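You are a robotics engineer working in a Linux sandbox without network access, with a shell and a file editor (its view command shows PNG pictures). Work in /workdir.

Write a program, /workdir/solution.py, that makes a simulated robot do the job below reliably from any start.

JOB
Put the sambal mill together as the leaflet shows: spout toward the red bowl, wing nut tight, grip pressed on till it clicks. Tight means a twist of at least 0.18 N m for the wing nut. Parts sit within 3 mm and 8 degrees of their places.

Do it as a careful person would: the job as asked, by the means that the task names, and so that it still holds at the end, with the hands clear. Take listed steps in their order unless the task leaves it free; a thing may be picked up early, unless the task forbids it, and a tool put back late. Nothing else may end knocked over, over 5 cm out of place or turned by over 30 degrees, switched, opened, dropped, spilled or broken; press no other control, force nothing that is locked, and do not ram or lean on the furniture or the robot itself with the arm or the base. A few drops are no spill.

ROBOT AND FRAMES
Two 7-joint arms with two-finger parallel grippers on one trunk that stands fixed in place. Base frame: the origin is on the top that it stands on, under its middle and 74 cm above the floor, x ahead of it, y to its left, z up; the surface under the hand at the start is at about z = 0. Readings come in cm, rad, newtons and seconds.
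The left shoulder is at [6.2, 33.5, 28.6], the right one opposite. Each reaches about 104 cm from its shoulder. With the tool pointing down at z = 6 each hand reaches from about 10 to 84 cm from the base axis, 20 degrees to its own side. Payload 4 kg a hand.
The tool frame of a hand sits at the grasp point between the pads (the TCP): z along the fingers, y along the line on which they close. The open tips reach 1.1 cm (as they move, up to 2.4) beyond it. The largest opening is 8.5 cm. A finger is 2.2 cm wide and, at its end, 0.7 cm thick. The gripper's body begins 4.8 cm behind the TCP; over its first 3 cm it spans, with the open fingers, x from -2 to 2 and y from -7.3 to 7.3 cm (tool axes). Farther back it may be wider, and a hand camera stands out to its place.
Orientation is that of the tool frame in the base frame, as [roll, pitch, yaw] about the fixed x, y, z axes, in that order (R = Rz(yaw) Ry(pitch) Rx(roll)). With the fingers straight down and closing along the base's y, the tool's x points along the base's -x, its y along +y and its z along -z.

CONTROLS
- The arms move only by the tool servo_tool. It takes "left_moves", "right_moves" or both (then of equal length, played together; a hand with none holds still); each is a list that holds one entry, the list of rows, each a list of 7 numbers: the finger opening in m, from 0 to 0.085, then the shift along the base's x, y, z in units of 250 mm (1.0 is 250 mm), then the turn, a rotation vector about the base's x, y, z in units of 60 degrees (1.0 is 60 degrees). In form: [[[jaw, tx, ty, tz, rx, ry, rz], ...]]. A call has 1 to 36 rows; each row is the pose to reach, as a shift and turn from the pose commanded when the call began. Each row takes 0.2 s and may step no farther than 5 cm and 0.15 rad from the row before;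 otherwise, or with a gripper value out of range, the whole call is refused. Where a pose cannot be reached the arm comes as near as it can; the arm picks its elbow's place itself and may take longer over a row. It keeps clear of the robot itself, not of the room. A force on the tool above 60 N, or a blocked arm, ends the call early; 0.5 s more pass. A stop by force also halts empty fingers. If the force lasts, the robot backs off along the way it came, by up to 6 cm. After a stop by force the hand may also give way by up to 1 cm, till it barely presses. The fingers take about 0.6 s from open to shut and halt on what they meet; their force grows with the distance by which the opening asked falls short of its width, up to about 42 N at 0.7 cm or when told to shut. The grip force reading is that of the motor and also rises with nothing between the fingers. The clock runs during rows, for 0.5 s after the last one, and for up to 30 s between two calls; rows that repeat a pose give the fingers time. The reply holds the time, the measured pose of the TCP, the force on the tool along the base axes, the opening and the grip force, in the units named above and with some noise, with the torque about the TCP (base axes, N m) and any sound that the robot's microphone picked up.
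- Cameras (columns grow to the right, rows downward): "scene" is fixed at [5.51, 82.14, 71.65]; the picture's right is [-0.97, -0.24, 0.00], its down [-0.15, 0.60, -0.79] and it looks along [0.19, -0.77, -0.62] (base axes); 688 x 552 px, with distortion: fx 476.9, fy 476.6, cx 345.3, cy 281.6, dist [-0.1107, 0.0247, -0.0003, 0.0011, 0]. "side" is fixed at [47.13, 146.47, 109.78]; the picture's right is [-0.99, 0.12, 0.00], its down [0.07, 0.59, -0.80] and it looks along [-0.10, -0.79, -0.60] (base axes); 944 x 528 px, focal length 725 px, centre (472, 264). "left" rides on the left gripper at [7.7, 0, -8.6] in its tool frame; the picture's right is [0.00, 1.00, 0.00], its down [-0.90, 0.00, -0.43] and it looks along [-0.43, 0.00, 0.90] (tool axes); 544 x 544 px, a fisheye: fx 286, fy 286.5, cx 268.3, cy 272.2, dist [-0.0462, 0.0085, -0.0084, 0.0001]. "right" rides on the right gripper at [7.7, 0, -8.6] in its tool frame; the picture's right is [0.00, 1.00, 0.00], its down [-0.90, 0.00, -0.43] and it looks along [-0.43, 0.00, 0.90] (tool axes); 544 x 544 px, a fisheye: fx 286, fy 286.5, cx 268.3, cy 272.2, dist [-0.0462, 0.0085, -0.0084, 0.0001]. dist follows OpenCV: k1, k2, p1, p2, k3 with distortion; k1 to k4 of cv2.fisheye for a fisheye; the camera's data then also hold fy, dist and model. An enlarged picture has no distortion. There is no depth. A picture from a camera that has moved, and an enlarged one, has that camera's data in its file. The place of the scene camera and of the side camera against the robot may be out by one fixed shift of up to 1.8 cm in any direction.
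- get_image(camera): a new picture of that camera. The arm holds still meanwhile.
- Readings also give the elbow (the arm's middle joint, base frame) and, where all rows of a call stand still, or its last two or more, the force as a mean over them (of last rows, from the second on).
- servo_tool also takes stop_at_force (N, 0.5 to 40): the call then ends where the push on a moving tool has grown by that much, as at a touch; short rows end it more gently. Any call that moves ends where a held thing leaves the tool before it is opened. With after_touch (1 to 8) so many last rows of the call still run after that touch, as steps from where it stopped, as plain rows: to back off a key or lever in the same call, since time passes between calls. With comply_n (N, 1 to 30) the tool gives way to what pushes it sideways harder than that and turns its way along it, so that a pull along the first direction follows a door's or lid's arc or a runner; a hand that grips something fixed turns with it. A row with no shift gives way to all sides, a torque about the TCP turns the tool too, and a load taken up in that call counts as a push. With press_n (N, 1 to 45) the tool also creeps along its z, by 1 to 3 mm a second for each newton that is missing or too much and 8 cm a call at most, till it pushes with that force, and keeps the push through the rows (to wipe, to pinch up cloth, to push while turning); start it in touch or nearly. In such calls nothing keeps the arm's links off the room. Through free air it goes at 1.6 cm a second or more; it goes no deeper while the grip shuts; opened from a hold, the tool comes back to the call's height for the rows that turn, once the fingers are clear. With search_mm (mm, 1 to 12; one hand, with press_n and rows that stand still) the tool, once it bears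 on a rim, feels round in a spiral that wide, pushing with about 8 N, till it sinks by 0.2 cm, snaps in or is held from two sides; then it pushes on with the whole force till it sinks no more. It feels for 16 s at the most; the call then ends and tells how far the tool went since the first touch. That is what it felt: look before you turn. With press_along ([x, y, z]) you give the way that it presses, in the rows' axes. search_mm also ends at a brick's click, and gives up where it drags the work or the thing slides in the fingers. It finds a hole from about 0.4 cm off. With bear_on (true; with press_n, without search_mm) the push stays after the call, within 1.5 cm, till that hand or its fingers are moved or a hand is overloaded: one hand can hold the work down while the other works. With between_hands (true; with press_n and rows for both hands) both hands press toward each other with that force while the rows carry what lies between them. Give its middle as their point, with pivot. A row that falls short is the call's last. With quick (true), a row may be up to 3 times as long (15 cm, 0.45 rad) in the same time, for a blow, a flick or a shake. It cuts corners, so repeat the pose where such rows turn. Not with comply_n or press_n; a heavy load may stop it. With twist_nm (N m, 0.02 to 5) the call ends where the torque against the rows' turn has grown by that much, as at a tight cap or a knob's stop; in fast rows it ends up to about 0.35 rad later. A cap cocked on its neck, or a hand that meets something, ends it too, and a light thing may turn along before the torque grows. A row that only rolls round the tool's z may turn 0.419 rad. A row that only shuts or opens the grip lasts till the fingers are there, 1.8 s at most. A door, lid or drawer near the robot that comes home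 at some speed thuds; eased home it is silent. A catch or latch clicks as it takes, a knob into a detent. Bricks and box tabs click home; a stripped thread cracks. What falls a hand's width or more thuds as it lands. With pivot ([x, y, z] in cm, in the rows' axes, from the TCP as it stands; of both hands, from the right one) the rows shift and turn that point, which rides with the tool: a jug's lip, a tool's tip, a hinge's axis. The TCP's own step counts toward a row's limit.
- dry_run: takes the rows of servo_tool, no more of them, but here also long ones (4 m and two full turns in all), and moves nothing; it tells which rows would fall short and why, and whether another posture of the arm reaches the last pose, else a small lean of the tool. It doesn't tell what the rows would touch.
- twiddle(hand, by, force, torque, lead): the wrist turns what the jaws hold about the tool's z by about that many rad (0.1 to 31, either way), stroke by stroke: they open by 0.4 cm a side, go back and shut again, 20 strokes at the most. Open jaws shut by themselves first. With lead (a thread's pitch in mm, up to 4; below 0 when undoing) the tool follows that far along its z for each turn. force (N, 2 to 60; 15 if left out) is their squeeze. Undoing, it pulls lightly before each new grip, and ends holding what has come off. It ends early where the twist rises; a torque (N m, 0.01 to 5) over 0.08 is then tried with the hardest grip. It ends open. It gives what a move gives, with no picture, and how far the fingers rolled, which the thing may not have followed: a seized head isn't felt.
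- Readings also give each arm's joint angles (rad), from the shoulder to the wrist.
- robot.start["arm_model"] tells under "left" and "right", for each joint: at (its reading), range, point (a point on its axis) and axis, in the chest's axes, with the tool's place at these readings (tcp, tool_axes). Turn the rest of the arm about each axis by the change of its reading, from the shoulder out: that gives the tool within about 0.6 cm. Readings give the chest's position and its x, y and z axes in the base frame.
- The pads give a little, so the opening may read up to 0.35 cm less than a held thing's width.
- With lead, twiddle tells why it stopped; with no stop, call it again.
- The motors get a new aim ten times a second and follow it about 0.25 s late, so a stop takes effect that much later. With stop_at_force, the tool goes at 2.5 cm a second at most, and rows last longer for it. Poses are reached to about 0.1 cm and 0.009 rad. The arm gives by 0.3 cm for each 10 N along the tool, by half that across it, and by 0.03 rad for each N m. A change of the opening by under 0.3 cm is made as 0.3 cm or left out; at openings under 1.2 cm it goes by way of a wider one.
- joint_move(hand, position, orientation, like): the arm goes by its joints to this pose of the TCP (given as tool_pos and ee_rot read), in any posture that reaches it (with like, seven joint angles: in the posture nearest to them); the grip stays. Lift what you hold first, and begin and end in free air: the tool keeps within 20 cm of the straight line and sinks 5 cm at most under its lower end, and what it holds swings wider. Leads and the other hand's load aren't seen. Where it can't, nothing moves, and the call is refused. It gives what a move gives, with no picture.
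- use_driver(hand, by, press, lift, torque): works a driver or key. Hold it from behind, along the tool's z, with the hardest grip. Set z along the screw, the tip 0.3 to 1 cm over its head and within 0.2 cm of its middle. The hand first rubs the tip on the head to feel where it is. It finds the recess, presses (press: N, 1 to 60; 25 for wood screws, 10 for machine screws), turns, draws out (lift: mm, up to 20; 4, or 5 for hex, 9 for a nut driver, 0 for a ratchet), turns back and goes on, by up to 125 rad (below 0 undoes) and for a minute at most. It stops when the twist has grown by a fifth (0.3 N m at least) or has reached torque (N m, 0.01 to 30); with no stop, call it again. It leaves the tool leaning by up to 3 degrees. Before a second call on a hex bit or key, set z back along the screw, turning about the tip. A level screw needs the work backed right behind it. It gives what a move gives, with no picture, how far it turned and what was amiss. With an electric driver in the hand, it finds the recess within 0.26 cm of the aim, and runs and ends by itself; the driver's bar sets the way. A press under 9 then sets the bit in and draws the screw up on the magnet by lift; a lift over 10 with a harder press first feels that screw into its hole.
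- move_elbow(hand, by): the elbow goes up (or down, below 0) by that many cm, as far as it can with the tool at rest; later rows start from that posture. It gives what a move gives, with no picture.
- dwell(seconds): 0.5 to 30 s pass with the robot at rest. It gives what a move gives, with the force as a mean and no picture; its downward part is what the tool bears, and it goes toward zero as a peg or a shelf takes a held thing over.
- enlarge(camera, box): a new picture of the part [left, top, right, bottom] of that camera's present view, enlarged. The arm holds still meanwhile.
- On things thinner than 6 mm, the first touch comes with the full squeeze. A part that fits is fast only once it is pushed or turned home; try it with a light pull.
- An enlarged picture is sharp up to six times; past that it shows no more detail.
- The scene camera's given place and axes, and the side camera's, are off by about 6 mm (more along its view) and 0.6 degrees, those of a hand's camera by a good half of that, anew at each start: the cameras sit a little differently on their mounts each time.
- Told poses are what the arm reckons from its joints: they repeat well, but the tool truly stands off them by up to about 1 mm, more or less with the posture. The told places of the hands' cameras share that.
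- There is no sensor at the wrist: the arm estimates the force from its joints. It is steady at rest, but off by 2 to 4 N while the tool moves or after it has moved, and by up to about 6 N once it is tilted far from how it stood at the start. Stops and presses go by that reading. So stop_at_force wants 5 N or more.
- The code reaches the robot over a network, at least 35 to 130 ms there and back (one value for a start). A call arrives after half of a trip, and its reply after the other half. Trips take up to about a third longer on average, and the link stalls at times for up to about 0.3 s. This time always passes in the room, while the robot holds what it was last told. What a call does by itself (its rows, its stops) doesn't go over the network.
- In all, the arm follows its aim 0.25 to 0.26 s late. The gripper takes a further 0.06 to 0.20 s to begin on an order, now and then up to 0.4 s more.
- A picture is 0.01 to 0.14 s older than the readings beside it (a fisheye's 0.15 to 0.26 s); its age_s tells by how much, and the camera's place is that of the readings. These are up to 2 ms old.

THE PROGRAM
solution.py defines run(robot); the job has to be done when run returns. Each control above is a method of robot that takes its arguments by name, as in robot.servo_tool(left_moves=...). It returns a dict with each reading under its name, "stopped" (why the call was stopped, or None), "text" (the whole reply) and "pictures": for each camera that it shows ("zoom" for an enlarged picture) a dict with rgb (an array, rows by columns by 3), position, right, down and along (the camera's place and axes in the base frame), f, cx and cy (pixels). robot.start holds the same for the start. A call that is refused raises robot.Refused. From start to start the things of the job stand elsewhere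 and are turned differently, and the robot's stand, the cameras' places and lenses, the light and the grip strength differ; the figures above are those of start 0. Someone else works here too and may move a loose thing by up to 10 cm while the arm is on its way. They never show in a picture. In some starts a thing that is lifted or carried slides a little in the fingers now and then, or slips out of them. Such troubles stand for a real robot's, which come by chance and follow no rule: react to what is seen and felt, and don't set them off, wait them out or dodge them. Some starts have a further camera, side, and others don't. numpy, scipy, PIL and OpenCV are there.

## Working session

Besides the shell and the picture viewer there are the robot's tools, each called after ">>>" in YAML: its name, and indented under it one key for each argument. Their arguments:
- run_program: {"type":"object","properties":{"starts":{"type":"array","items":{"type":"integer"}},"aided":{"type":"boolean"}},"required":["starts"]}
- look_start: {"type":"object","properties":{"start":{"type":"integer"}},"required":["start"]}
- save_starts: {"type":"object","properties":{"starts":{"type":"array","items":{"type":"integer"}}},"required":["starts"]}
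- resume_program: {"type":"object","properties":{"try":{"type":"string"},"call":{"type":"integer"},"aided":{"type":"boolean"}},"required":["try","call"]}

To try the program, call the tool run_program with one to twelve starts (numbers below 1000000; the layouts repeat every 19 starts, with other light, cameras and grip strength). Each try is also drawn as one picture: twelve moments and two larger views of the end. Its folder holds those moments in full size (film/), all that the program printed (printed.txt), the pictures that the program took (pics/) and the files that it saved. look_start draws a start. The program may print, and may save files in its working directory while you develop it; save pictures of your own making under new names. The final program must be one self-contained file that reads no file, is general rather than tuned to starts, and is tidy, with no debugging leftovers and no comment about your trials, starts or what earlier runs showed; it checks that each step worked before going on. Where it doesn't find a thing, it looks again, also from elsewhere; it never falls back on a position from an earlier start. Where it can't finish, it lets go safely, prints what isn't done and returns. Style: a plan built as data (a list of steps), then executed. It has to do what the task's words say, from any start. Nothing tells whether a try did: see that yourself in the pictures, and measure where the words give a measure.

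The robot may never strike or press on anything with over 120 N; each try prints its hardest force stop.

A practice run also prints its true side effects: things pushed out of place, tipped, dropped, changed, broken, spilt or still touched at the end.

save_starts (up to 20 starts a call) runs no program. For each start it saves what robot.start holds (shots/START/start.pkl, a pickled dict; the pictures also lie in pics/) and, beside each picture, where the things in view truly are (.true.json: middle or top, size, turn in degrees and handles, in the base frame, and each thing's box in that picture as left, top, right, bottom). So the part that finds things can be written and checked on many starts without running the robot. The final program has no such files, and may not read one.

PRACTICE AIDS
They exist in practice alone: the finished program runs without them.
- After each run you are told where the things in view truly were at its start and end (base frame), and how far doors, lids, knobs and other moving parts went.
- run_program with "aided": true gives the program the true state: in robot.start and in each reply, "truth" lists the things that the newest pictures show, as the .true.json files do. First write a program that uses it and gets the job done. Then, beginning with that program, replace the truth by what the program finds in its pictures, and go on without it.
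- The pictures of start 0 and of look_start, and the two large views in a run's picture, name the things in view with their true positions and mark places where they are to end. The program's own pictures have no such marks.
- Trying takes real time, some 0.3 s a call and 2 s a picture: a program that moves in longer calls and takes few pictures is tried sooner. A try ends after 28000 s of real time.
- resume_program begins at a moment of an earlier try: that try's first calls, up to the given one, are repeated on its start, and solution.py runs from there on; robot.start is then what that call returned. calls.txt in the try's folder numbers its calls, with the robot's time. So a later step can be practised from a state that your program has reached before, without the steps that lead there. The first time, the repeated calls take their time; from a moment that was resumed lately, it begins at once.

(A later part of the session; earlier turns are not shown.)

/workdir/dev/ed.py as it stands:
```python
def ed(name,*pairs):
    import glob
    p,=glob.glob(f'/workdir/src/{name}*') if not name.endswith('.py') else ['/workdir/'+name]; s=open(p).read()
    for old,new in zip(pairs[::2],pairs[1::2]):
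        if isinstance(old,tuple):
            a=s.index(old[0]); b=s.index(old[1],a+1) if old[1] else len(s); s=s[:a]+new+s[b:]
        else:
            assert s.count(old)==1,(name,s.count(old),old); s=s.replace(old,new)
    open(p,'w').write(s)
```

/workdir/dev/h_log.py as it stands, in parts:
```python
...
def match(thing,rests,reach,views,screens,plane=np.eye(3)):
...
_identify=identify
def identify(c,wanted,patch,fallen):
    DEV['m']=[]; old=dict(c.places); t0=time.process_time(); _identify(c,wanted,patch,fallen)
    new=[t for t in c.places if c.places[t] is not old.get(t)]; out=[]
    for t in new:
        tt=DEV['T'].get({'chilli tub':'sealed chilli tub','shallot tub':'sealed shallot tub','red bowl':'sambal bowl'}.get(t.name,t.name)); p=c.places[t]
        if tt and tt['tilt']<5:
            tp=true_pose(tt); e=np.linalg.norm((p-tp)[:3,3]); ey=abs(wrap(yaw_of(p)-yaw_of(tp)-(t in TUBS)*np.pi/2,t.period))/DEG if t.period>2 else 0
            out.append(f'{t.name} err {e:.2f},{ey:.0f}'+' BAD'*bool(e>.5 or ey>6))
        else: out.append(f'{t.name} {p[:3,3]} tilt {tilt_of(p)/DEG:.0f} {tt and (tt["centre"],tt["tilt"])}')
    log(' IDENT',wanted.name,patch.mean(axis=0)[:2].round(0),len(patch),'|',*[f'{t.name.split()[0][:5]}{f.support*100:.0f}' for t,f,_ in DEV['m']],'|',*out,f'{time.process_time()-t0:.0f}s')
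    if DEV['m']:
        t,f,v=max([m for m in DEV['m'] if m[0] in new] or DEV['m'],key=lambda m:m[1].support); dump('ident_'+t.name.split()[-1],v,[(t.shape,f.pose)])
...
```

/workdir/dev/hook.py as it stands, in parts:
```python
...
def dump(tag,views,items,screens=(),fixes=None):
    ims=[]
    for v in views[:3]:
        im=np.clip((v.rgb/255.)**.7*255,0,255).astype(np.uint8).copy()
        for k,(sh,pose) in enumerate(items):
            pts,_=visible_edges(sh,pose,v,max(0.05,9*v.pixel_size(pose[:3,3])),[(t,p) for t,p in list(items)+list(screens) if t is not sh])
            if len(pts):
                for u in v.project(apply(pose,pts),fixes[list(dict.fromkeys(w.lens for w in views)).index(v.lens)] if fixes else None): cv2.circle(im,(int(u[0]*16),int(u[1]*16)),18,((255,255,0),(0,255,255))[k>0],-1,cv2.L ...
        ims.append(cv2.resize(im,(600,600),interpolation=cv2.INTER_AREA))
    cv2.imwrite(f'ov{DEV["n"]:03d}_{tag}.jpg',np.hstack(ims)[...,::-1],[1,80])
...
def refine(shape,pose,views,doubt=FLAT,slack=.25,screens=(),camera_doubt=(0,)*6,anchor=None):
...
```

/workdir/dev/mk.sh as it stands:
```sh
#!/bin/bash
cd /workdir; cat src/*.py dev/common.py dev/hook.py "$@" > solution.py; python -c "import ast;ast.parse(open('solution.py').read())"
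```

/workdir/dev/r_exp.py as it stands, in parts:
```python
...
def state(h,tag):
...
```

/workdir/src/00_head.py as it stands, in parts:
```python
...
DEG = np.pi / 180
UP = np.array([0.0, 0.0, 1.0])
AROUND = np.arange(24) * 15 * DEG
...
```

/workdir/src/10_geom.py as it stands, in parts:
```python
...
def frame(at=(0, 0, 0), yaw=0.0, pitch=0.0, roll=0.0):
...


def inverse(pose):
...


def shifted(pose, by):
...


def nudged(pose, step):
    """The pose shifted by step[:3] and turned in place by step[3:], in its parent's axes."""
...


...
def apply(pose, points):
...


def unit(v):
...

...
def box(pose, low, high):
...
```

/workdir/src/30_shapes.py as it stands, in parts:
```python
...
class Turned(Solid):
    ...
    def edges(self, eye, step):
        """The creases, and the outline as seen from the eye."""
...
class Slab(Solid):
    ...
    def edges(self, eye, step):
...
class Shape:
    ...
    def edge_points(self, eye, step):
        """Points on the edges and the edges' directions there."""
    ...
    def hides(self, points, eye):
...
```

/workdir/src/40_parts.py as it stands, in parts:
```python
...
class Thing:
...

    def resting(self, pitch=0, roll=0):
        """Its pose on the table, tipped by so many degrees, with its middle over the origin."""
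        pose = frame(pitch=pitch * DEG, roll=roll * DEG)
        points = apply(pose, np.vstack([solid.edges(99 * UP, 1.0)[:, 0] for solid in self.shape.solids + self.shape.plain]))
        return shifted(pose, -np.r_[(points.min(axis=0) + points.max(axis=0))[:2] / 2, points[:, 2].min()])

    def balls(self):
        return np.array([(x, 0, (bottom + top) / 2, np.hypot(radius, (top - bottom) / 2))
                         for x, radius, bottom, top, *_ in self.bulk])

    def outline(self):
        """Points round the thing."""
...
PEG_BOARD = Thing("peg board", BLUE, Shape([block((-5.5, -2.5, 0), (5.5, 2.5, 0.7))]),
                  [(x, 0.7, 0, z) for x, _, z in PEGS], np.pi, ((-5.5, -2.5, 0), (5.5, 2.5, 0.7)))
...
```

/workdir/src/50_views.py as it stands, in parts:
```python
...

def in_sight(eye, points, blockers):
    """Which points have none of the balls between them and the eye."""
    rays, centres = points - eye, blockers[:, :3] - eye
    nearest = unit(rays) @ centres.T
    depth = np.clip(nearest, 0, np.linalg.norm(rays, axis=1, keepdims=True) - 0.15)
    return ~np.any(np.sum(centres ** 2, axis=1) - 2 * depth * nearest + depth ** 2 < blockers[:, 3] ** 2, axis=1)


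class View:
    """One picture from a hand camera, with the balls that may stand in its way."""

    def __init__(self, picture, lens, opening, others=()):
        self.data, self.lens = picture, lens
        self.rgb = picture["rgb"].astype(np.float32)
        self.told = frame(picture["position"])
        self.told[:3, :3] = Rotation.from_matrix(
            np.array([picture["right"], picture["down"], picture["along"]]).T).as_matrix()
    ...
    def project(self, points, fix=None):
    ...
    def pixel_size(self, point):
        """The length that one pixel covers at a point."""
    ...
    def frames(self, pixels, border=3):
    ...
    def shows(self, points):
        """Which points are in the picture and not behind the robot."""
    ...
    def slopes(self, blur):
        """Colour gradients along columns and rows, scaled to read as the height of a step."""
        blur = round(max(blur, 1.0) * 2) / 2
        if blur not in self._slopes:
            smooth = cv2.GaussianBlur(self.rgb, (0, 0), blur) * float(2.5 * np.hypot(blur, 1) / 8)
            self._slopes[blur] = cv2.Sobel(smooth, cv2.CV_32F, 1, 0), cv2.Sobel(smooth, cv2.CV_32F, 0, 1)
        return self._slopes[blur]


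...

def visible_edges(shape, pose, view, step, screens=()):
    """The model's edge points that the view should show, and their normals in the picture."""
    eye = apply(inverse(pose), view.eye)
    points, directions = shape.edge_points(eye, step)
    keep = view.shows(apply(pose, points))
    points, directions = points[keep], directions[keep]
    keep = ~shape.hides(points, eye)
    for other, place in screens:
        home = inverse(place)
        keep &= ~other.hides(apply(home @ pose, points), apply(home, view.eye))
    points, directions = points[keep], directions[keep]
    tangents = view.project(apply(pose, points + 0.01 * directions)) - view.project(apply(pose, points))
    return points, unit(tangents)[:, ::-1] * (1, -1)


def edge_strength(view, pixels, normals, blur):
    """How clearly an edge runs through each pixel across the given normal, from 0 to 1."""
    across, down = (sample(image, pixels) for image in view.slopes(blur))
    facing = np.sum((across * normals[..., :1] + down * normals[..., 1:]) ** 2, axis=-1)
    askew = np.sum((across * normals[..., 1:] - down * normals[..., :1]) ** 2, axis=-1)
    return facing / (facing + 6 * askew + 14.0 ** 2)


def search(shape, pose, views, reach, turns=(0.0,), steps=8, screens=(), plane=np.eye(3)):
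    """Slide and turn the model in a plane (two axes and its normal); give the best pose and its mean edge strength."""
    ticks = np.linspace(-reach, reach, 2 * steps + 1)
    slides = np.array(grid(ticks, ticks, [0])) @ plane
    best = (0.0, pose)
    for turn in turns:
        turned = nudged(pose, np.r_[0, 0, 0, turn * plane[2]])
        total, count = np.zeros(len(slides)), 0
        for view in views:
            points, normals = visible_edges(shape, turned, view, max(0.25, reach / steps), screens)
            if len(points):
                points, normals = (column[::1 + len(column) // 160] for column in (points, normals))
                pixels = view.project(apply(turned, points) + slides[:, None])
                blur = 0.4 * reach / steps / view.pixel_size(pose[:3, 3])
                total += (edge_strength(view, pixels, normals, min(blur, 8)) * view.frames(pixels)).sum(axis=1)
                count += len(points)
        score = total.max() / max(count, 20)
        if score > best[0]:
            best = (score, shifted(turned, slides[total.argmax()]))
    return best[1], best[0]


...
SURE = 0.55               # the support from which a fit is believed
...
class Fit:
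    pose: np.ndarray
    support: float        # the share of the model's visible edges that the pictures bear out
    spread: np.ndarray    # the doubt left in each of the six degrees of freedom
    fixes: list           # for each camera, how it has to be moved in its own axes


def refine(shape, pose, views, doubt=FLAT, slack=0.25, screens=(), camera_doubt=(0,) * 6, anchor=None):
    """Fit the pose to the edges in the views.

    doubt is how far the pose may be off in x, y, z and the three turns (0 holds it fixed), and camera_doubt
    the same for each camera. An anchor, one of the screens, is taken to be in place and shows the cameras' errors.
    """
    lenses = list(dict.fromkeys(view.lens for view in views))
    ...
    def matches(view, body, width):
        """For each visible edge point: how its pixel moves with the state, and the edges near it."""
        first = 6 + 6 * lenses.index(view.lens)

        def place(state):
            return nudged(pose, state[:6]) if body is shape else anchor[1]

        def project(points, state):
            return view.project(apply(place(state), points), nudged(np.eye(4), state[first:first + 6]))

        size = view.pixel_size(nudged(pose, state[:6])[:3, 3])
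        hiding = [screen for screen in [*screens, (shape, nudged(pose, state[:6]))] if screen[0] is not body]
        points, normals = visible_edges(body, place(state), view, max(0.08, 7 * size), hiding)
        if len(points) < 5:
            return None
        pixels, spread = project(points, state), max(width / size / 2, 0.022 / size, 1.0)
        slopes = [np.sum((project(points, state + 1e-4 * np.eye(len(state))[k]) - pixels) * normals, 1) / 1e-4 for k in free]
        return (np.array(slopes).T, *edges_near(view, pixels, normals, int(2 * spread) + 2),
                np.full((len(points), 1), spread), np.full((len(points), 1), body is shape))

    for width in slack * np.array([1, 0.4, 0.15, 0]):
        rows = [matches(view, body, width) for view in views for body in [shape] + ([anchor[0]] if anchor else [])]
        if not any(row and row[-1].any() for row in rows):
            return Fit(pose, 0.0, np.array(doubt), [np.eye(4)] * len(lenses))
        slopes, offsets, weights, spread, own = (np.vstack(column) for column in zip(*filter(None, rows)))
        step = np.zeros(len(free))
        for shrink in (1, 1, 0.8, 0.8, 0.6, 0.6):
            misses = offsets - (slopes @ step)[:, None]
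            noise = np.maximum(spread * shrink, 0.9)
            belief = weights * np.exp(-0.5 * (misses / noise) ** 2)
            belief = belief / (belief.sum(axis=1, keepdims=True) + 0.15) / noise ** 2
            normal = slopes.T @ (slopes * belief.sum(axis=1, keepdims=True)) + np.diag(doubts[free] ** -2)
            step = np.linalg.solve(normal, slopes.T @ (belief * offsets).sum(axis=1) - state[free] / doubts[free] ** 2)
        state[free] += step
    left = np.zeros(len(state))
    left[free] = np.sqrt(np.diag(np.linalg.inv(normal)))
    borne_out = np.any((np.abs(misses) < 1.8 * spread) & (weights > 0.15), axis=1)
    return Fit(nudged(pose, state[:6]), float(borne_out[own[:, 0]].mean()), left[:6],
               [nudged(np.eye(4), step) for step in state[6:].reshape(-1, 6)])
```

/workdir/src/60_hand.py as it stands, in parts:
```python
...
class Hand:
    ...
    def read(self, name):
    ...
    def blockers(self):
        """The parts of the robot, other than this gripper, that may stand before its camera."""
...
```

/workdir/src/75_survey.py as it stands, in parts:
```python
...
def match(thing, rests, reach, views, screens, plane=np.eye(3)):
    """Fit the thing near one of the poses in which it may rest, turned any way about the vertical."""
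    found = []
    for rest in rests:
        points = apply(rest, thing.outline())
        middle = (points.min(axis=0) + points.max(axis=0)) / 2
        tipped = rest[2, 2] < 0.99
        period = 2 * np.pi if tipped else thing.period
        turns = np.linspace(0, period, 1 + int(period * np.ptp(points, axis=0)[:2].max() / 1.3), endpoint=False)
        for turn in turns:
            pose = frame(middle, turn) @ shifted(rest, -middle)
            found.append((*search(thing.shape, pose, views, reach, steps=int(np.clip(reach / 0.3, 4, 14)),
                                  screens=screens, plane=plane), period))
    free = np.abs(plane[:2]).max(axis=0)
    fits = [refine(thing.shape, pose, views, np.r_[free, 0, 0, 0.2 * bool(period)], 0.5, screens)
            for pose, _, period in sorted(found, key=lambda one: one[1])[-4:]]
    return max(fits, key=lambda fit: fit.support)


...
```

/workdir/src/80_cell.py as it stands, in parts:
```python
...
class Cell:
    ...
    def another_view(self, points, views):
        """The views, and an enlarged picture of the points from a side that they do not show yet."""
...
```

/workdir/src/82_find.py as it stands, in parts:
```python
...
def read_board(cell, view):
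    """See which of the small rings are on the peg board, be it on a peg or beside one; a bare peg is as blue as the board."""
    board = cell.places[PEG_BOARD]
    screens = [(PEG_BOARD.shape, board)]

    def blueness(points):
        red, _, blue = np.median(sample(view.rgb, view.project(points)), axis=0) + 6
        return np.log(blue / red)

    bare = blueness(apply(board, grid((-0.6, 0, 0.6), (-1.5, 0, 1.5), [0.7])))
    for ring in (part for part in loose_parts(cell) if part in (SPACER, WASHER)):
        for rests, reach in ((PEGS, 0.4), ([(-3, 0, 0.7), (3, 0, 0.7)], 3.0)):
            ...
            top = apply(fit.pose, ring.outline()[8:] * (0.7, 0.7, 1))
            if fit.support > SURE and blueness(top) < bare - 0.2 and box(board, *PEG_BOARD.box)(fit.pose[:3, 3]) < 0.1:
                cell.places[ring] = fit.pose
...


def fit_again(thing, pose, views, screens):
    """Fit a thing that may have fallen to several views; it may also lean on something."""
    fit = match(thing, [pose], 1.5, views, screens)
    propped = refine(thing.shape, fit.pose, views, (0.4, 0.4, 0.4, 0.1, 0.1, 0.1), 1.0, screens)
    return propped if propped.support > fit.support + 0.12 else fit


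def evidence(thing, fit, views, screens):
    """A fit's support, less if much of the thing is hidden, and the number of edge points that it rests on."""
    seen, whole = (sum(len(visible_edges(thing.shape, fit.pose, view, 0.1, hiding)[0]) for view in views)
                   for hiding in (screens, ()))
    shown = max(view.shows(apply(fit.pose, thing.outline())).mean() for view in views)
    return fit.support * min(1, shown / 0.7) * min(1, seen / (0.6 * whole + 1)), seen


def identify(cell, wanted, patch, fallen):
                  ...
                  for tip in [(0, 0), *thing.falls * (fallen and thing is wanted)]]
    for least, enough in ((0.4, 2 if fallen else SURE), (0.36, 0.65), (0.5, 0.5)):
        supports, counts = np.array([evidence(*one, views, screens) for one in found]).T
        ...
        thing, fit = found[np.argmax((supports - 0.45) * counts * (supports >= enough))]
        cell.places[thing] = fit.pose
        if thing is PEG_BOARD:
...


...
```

View /tmp/a.png

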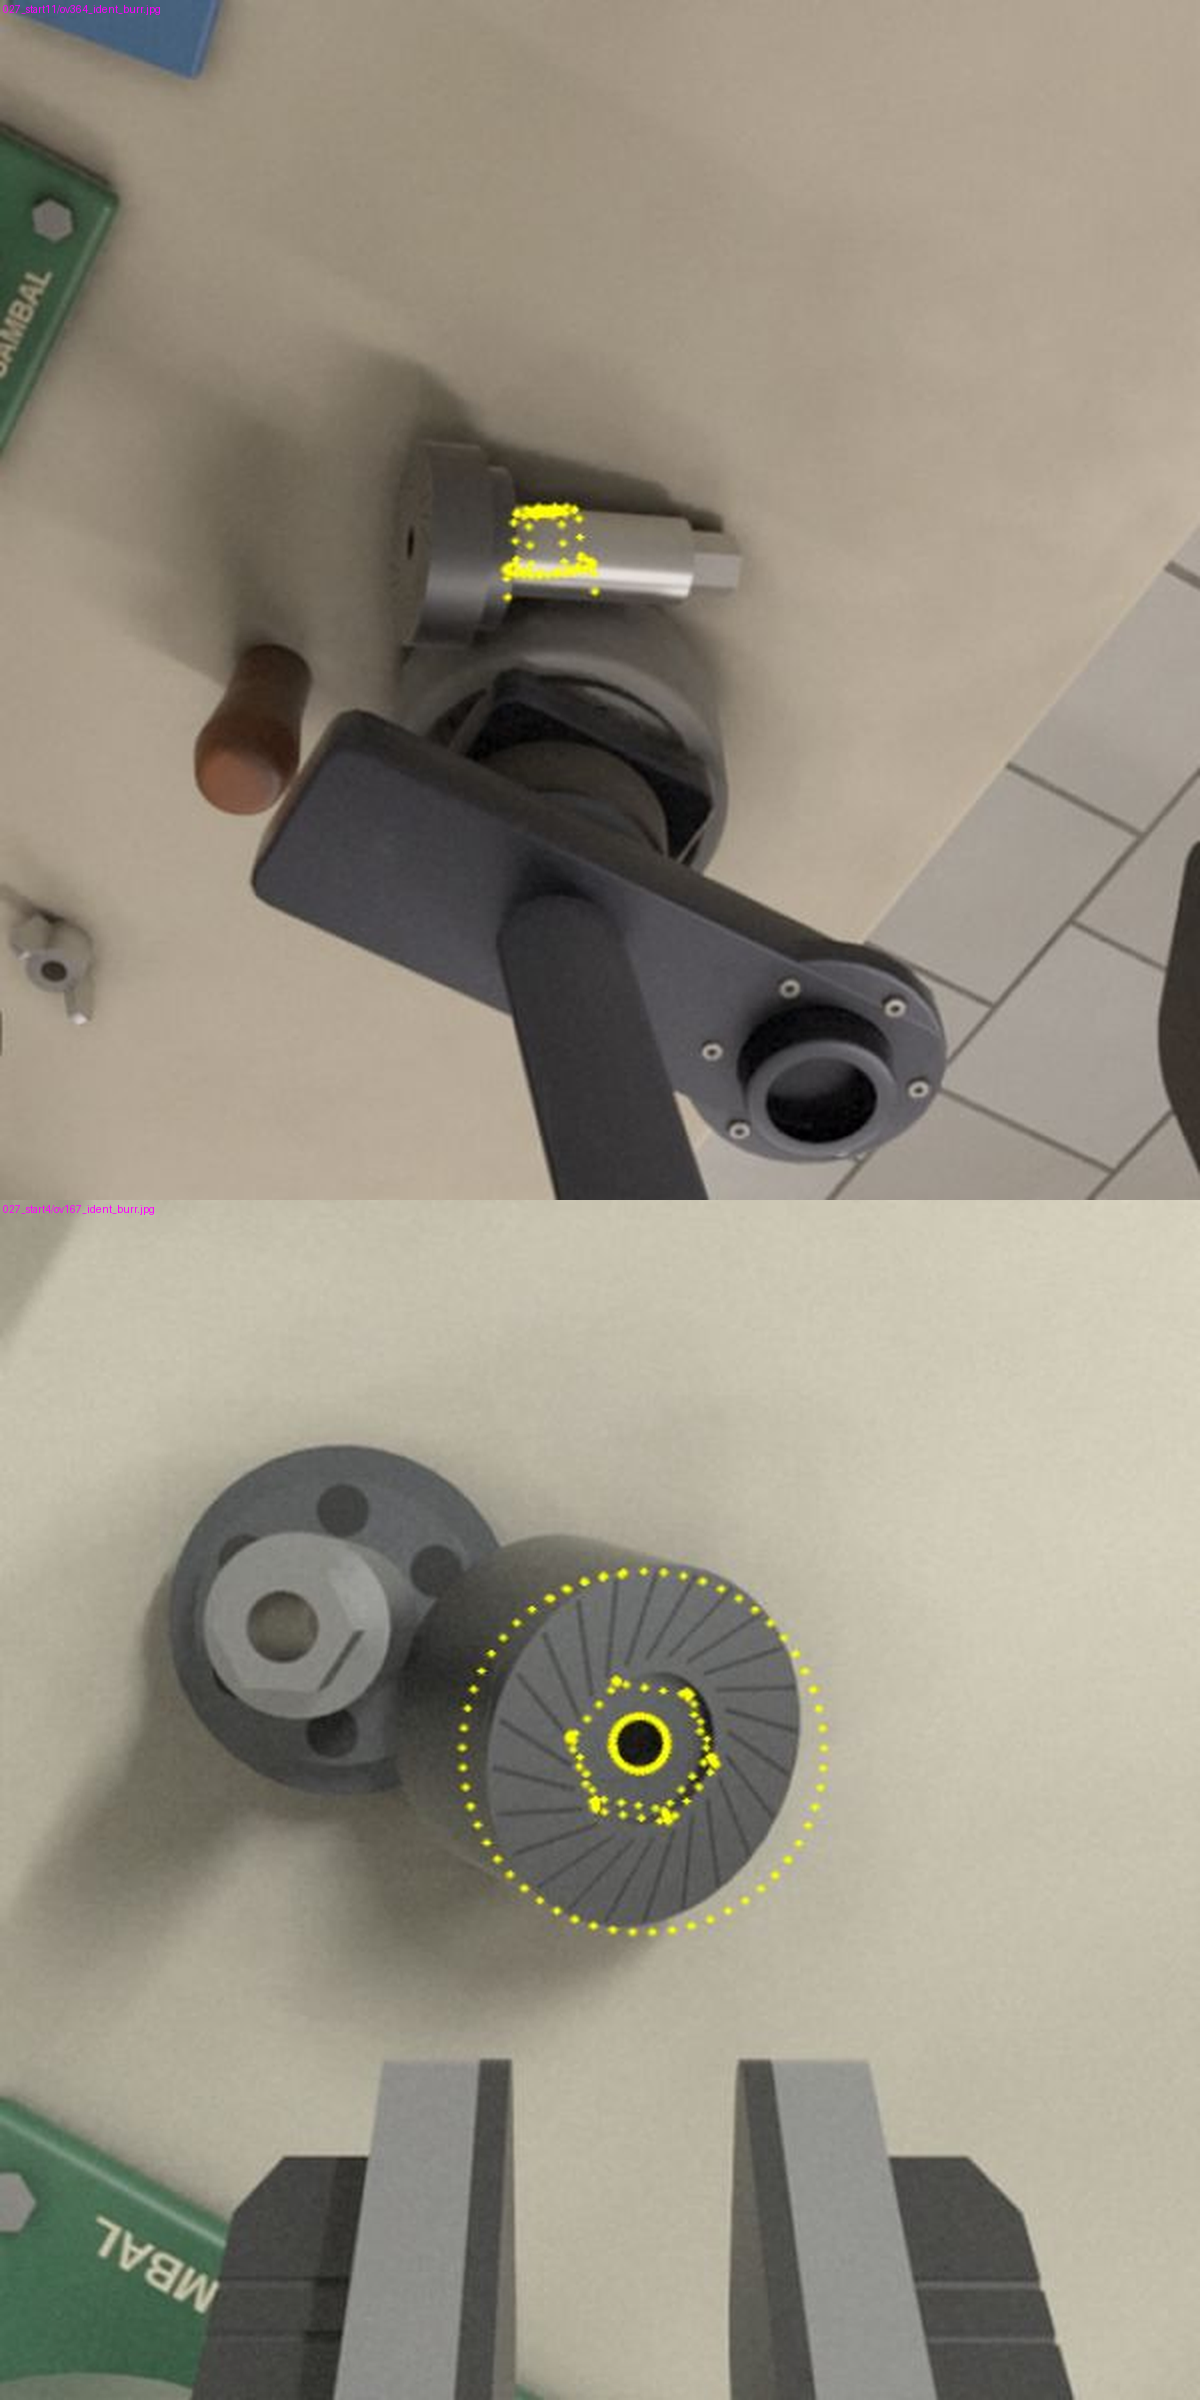

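```bash
cd /workdir; cp -r src /tmp/src_027; grep -n "visible_edges(" src/*.py dev/hook.py dev/h_log.py | cut -c1-140; python - <<'E'
exec(open('/workdir/dev/ed.py').read())
ed('50', ("def in_sight","class View"), '''def in_sight(eye, points, blockers):
    """Which points have none of the balls between them and the eye."""
    if len(points) > 1000:
        return np.concatenate([in_sight(eye, some, blockers) for some in np.array_split(points, len(points) // 500)])
    rays, centres = points - eye, blockers[:, :3] - eye
    nearest = unit(rays) @ centres.T
    depth = np.clip(nearest, 0, np.linalg.norm(rays, axis=1, keepdims=True) - 0.15)
    return ~np.any(np.sum(centres ** 2, axis=1) - 2 * depth * nearest + depth ** 2 < blockers[:, 3] ** 2, axis=1)


''',
"""        if blur not in self._slopes:
""","""        if blur not in self._slopes:
            self._slopes = dict(list(self._slopes.items())[-1:])
""",
("def visible_edges","def edge_strength"), '''def visible_edges(shape, pose, view, step, screens=()):
    """The model's edge points that the view should show, their normals in the picture, and how many others hide."""
    eye = apply(inverse(pose), view.eye)
    points, directions = shape.edge_points(eye, step)
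    facing = ~shape.hides(points, eye)
    keep = facing & view.shows(apply(pose, points))
    for other, place in screens:
        home = inverse(place)
        keep[keep] = ~other.hides(apply(home @ pose, points[keep]), apply(home, view.eye))
    points, directions = points[keep], directions[keep]
    tangents = view.project(apply(pose, points + 0.01 * directions)) - view.project(apply(pose, points))
    return points, unit(tangents)[:, ::-1] * (1, -1), facing.sum() - keep.sum()


''',
("        total, count = np.zeros(len(slides)), 0","        if score > best[0]"), '''        total, count, hidden = np.zeros(len(slides)), 0, 0
        for view in views:
            points, normals, unseen = visible_edges(shape, turned, view, max(0.25, reach / steps), screens)
            every = 1 + len(points) // 160
            points, normals, hidden = points[::every], normals[::every], hidden + unseen / every
            if len(points):
                pixels = view.project(apply(turned, points) + slides[:, None])
                blur = 0.4 * reach / steps / view.pixel_size(pose[:3, 3])
                total += (edge_strength(view, pixels, normals, min(blur, 8)) * view.frames(pixels)).sum(axis=1)
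                count += len(points)
        score = total.max() / max(count, 20, 0.6 * (count + hidden))
''',
"""    spread: np.ndarray    # the doubt left in each of the six degrees of freedom
    fixes: list           # for each camera, how it has to be moved in its own axes
""","""    fixes: list           # for each camera, how it has to be moved in its own axes
    shown: float = 0.0    # the length of those edges
    hidden: float = 0.0   # the length of those that other things hide

    @property
    def proof(self):
        \"\"\"The support, or less if much of the thing is hidden.\"\"\"
        return self.support * min(1, self.shown / (0.6 * (self.shown + self.hidden) + 1e-9))
""",
"""        points, normals = visible_edges(body, place(state), view, max(0.08, 7 * size), hiding)
        if len(points) < 5:
""","""        step = max(0.08, 7 * size)
        points, normals, hidden = visible_edges(body, place(state), view, step, hiding)
        lengths[:] += np.array([len(points), hidden]) * step * (body is shape)
        if len(points) < 5:
""",
"""        rows = [matches(view""","""        lengths = np.zeros(2)
        rows = [matches(view""",
"Fit(pose, 0.0, np.array(doubt), [np.eye(4)] * len(lenses))","Fit(pose, 0.0, [np.eye(4)] * len(lenses))",
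("    left = np.zeros(len(state))","    borne_out"),"",
"""float(borne_out[own[:, 0]].mean()), left[:6],
               [nudged(np.eye(4), step) for step in state[6:].reshape(-1, 6)])""","""float(borne_out[own[:, 0]].mean()),
               [nudged(np.eye(4), step) for step in state[6:].reshape(-1, 6)], *lengths)""")
ed('75',"return max(fits, key=lambda fit: fit.support)","return max(fits, key=lambda fit: fit.proof)")
ed('40',("    def resting","    def balls"),'''    def points(self):
        return np.vstack([solid.edges(99 * UP, 1.0)[:, 0] for solid in self.shape.solids + self.shape.plain])

    def foot(self, pose):
        """The point under its middle, level with its lowest point."""
        points = apply(pose, self.points())
        return np.r_[(points.min(axis=0) + points.max(axis=0))[:2] / 2, points[:, 2].min()]

    def resting(self, pitch=0, roll=0):
        """Its pose on the table, tipped by so many degrees, with its middle over the origin."""
        pose = frame(pitch=pitch * DEG, roll=roll * DEG)
        return shifted(pose, -self.foot(pose))

''')
ed('82',("def fit_again","def identify"),'''def fit_again(thing, pose, views, screens):
    """Fit a thing that may have fallen to several views; it may also lean or lie on something."""
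    fit = match(thing, [pose], 1.5, views, screens)
    if fit.proof > 0.85:
        return fit
    tipped = [nudged(fit.pose, tilt * DEG * np.array([0, 0, 0, np.cos(way), np.sin(way), 0]))
              for tilt in (16, 34) for way in AROUND[::3]]
    starts = [shifted(pose, thing.foot(fit.pose) - thing.foot(pose)) for pose in tipped] + [shifted(fit.pose, 0.8 * UP)]
    found = sorted((search(thing.shape, start, views, 2.0, steps=7, screens=screens) for start in starts), key=lambda one: one[1])
    propped = max((refine(thing.shape, start, views, (0.4, 0.4, 0.4, 0.1, 0.1, 0.1), 1.0, screens)
                   for start in [fit.pose, found[-1][0], found[-2][0]]), key=lambda fit: fit.proof)
    return propped if propped.proof > fit.proof + 0.1 else fit


''',
("    for least, enough in","        cell.places[thing] = fit.pose"),'''    for least, enough in ((0.3, 2) if fallen else (0.4, SURE), (0.4, 0.68), (SURE, SURE)):
        best = max(fit.proof for _, fit in found)
        if not least < best < enough:
            break
        found = [(thing, fit) for thing, fit in found if fit.proof > 0.6 * best]
        views = cell.another_view(np.vstack([apply(fit.pose, thing.outline() * 1.2) for thing, fit in found]), views)
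        found = [(thing, fit_again(thing, fit.pose, views, screens)) for thing, fit in found]
    if best >= enough:
        thing, fit = max(found, key=lambda one: (one[1].proof >= enough) * (one[1].proof - 0.45) * one[1].shown)
''',
"box(board, *PEG_BOARD.box)(fit.pose[:3, 3]) < 0.1","box(board, *PEG_BOARD.box)(fit.pose[:3, 3] * (1, 1, 0)) < 0.1")
ed('dev/hook.py',"pts,_=visible_edges","pts,_,_=visible_edges")
E
grep -n "\.spread" src/*.py dev/*.py | head; cat runs/027_start11/pics/$(ls runs/027_start11/pics | grep zoom.json | head -1); ls runs/027_start11/pics | sed -n 1,6p; ls runs/027_start11/state*; cat dev/common.py
```

```text
src/50_views.py:97:def visible_edges(shape, pose, view, step, screens=()):
src/50_views.py:129:            points, normals = visible_edges(shape, turned, view, max(0.25, reach / steps), screens)
src/50_views.py:194:        points, normals = visible_edges(body, place(state), view, max(0.08, 7 * size), hiding)
src/82_find.py:40:    seen, whole = (sum(len(visible_edges(thing.shape, fit.pose, view, 0.1, hiding)[0]) for view in views)
dev/hook.py:39:            pts,_=visible_edges(sh,pose,v,max(0.05,9*v.pixel_size(pose[:3,3])),[(t,p) for t,p in list(items)+list(screens) if
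dev/r_exp.py:50:        f=refine(base.shape,c.places[base],[v],(.12,.12,.12,0,0,0),0.3,c.screens(base)); s=c.places[base][:3,3]-f.pose[:3,3]; v.told=shifted(v.told,s); log('  view shift',s,round(f.support,2),f.spread[:3])
dev/r_exp.py:53:    log('  held',fmt(difference(guess,f.pose)),round(f.support,2),'sd',fmt(f.spread))
{"position": [7.38, -7.5, 29.68], "right": [-0.2923, 0.9563, 0.0014], "down": [0.7359, 0.224, 0.639], "along": [0.6108, 0.1878, -0.7692], "f": 584.1, "cx": 265.8, "cy": 260.2, "age_s": 0.166}000_left.json
000_left.png
000_right.json
000_right.png
000_scene.json
000_scene.png
runs/027_start11/state_0.txt
runs/027_start11/state_1.txt
runs/027_start11/state_2.txt
runs/027_start11/state_3.txt
runs/027_start11/state_4.txt
runs/027_start11/state_5.txt
runs/027_start11/state_6.txt
runs/027_start11/state_7.txt
import pickle, time
np.set_printoptions(precision=2,suppress=True,linewidth=170)
def true_pose(t):
    y=t['yaw']*DEG; c=np.array([*t['centre'][:2],t['foot_top_z'][0]]); d=np.array([np.cos(y),np.sin(y),0])
    if t['name']=='spouted pan': return frame(c+1.73*d,y+np.pi)
    if t['name']=='crank': return frame(c-4.8*d,y)
    return frame(c,y)
def fill_from_truth(cell,T):
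    b=T['sambal bowl']; yaw=(b['yaw']-180)*DEG
    mill=frame((*b['centre'][:2],0),yaw)@frame((0,-11.5,0)); cell.places[MILL]=mill; cell.places[BOWL]=frame((*b['centre'][:2],0))
    for p in PARTS:
        if p.name in T: cell.places[p]=true_pose(T[p.name])
    if SPACER in cell.places and WASHER in cell.places:
        a,b=cell.places[SPACER][:3,3],cell.places[WASHER][:3,3]; cell.places[PEG_BOARD]=frame((a+b)/2*(1,1,0),np.arctan2(*(b-a)[1::-1]))
    cell.fixtures+=[wall(apply(mill,(45.,0,0)),-mill[:3,0]),wall(apply(mill,(0,-80.,0)),mill[:3,1])]+[box(mill@frame((16,y,0)),(-11,-8,0),(11,8,8)) for y in(50,-50)]
    t=T['leaflet'] if 'leaflet' in T else None
    if not t: cell.fixtures+=room_round(mill,find_leaflet([h.view(cell.robot.start['pictures'][h.side]) for h in cell.hands],mill)); return
    t=t; s=np.array(t['size']); lf=frame(t['centre'],t['yaw']*DEG)
    cell.fixtures+=[box(lf,(-21,-9.65+k*4,-13.3),(21,9.65,-13.3+min(26.5,(k+1)*8))) for k in range(4)]
```

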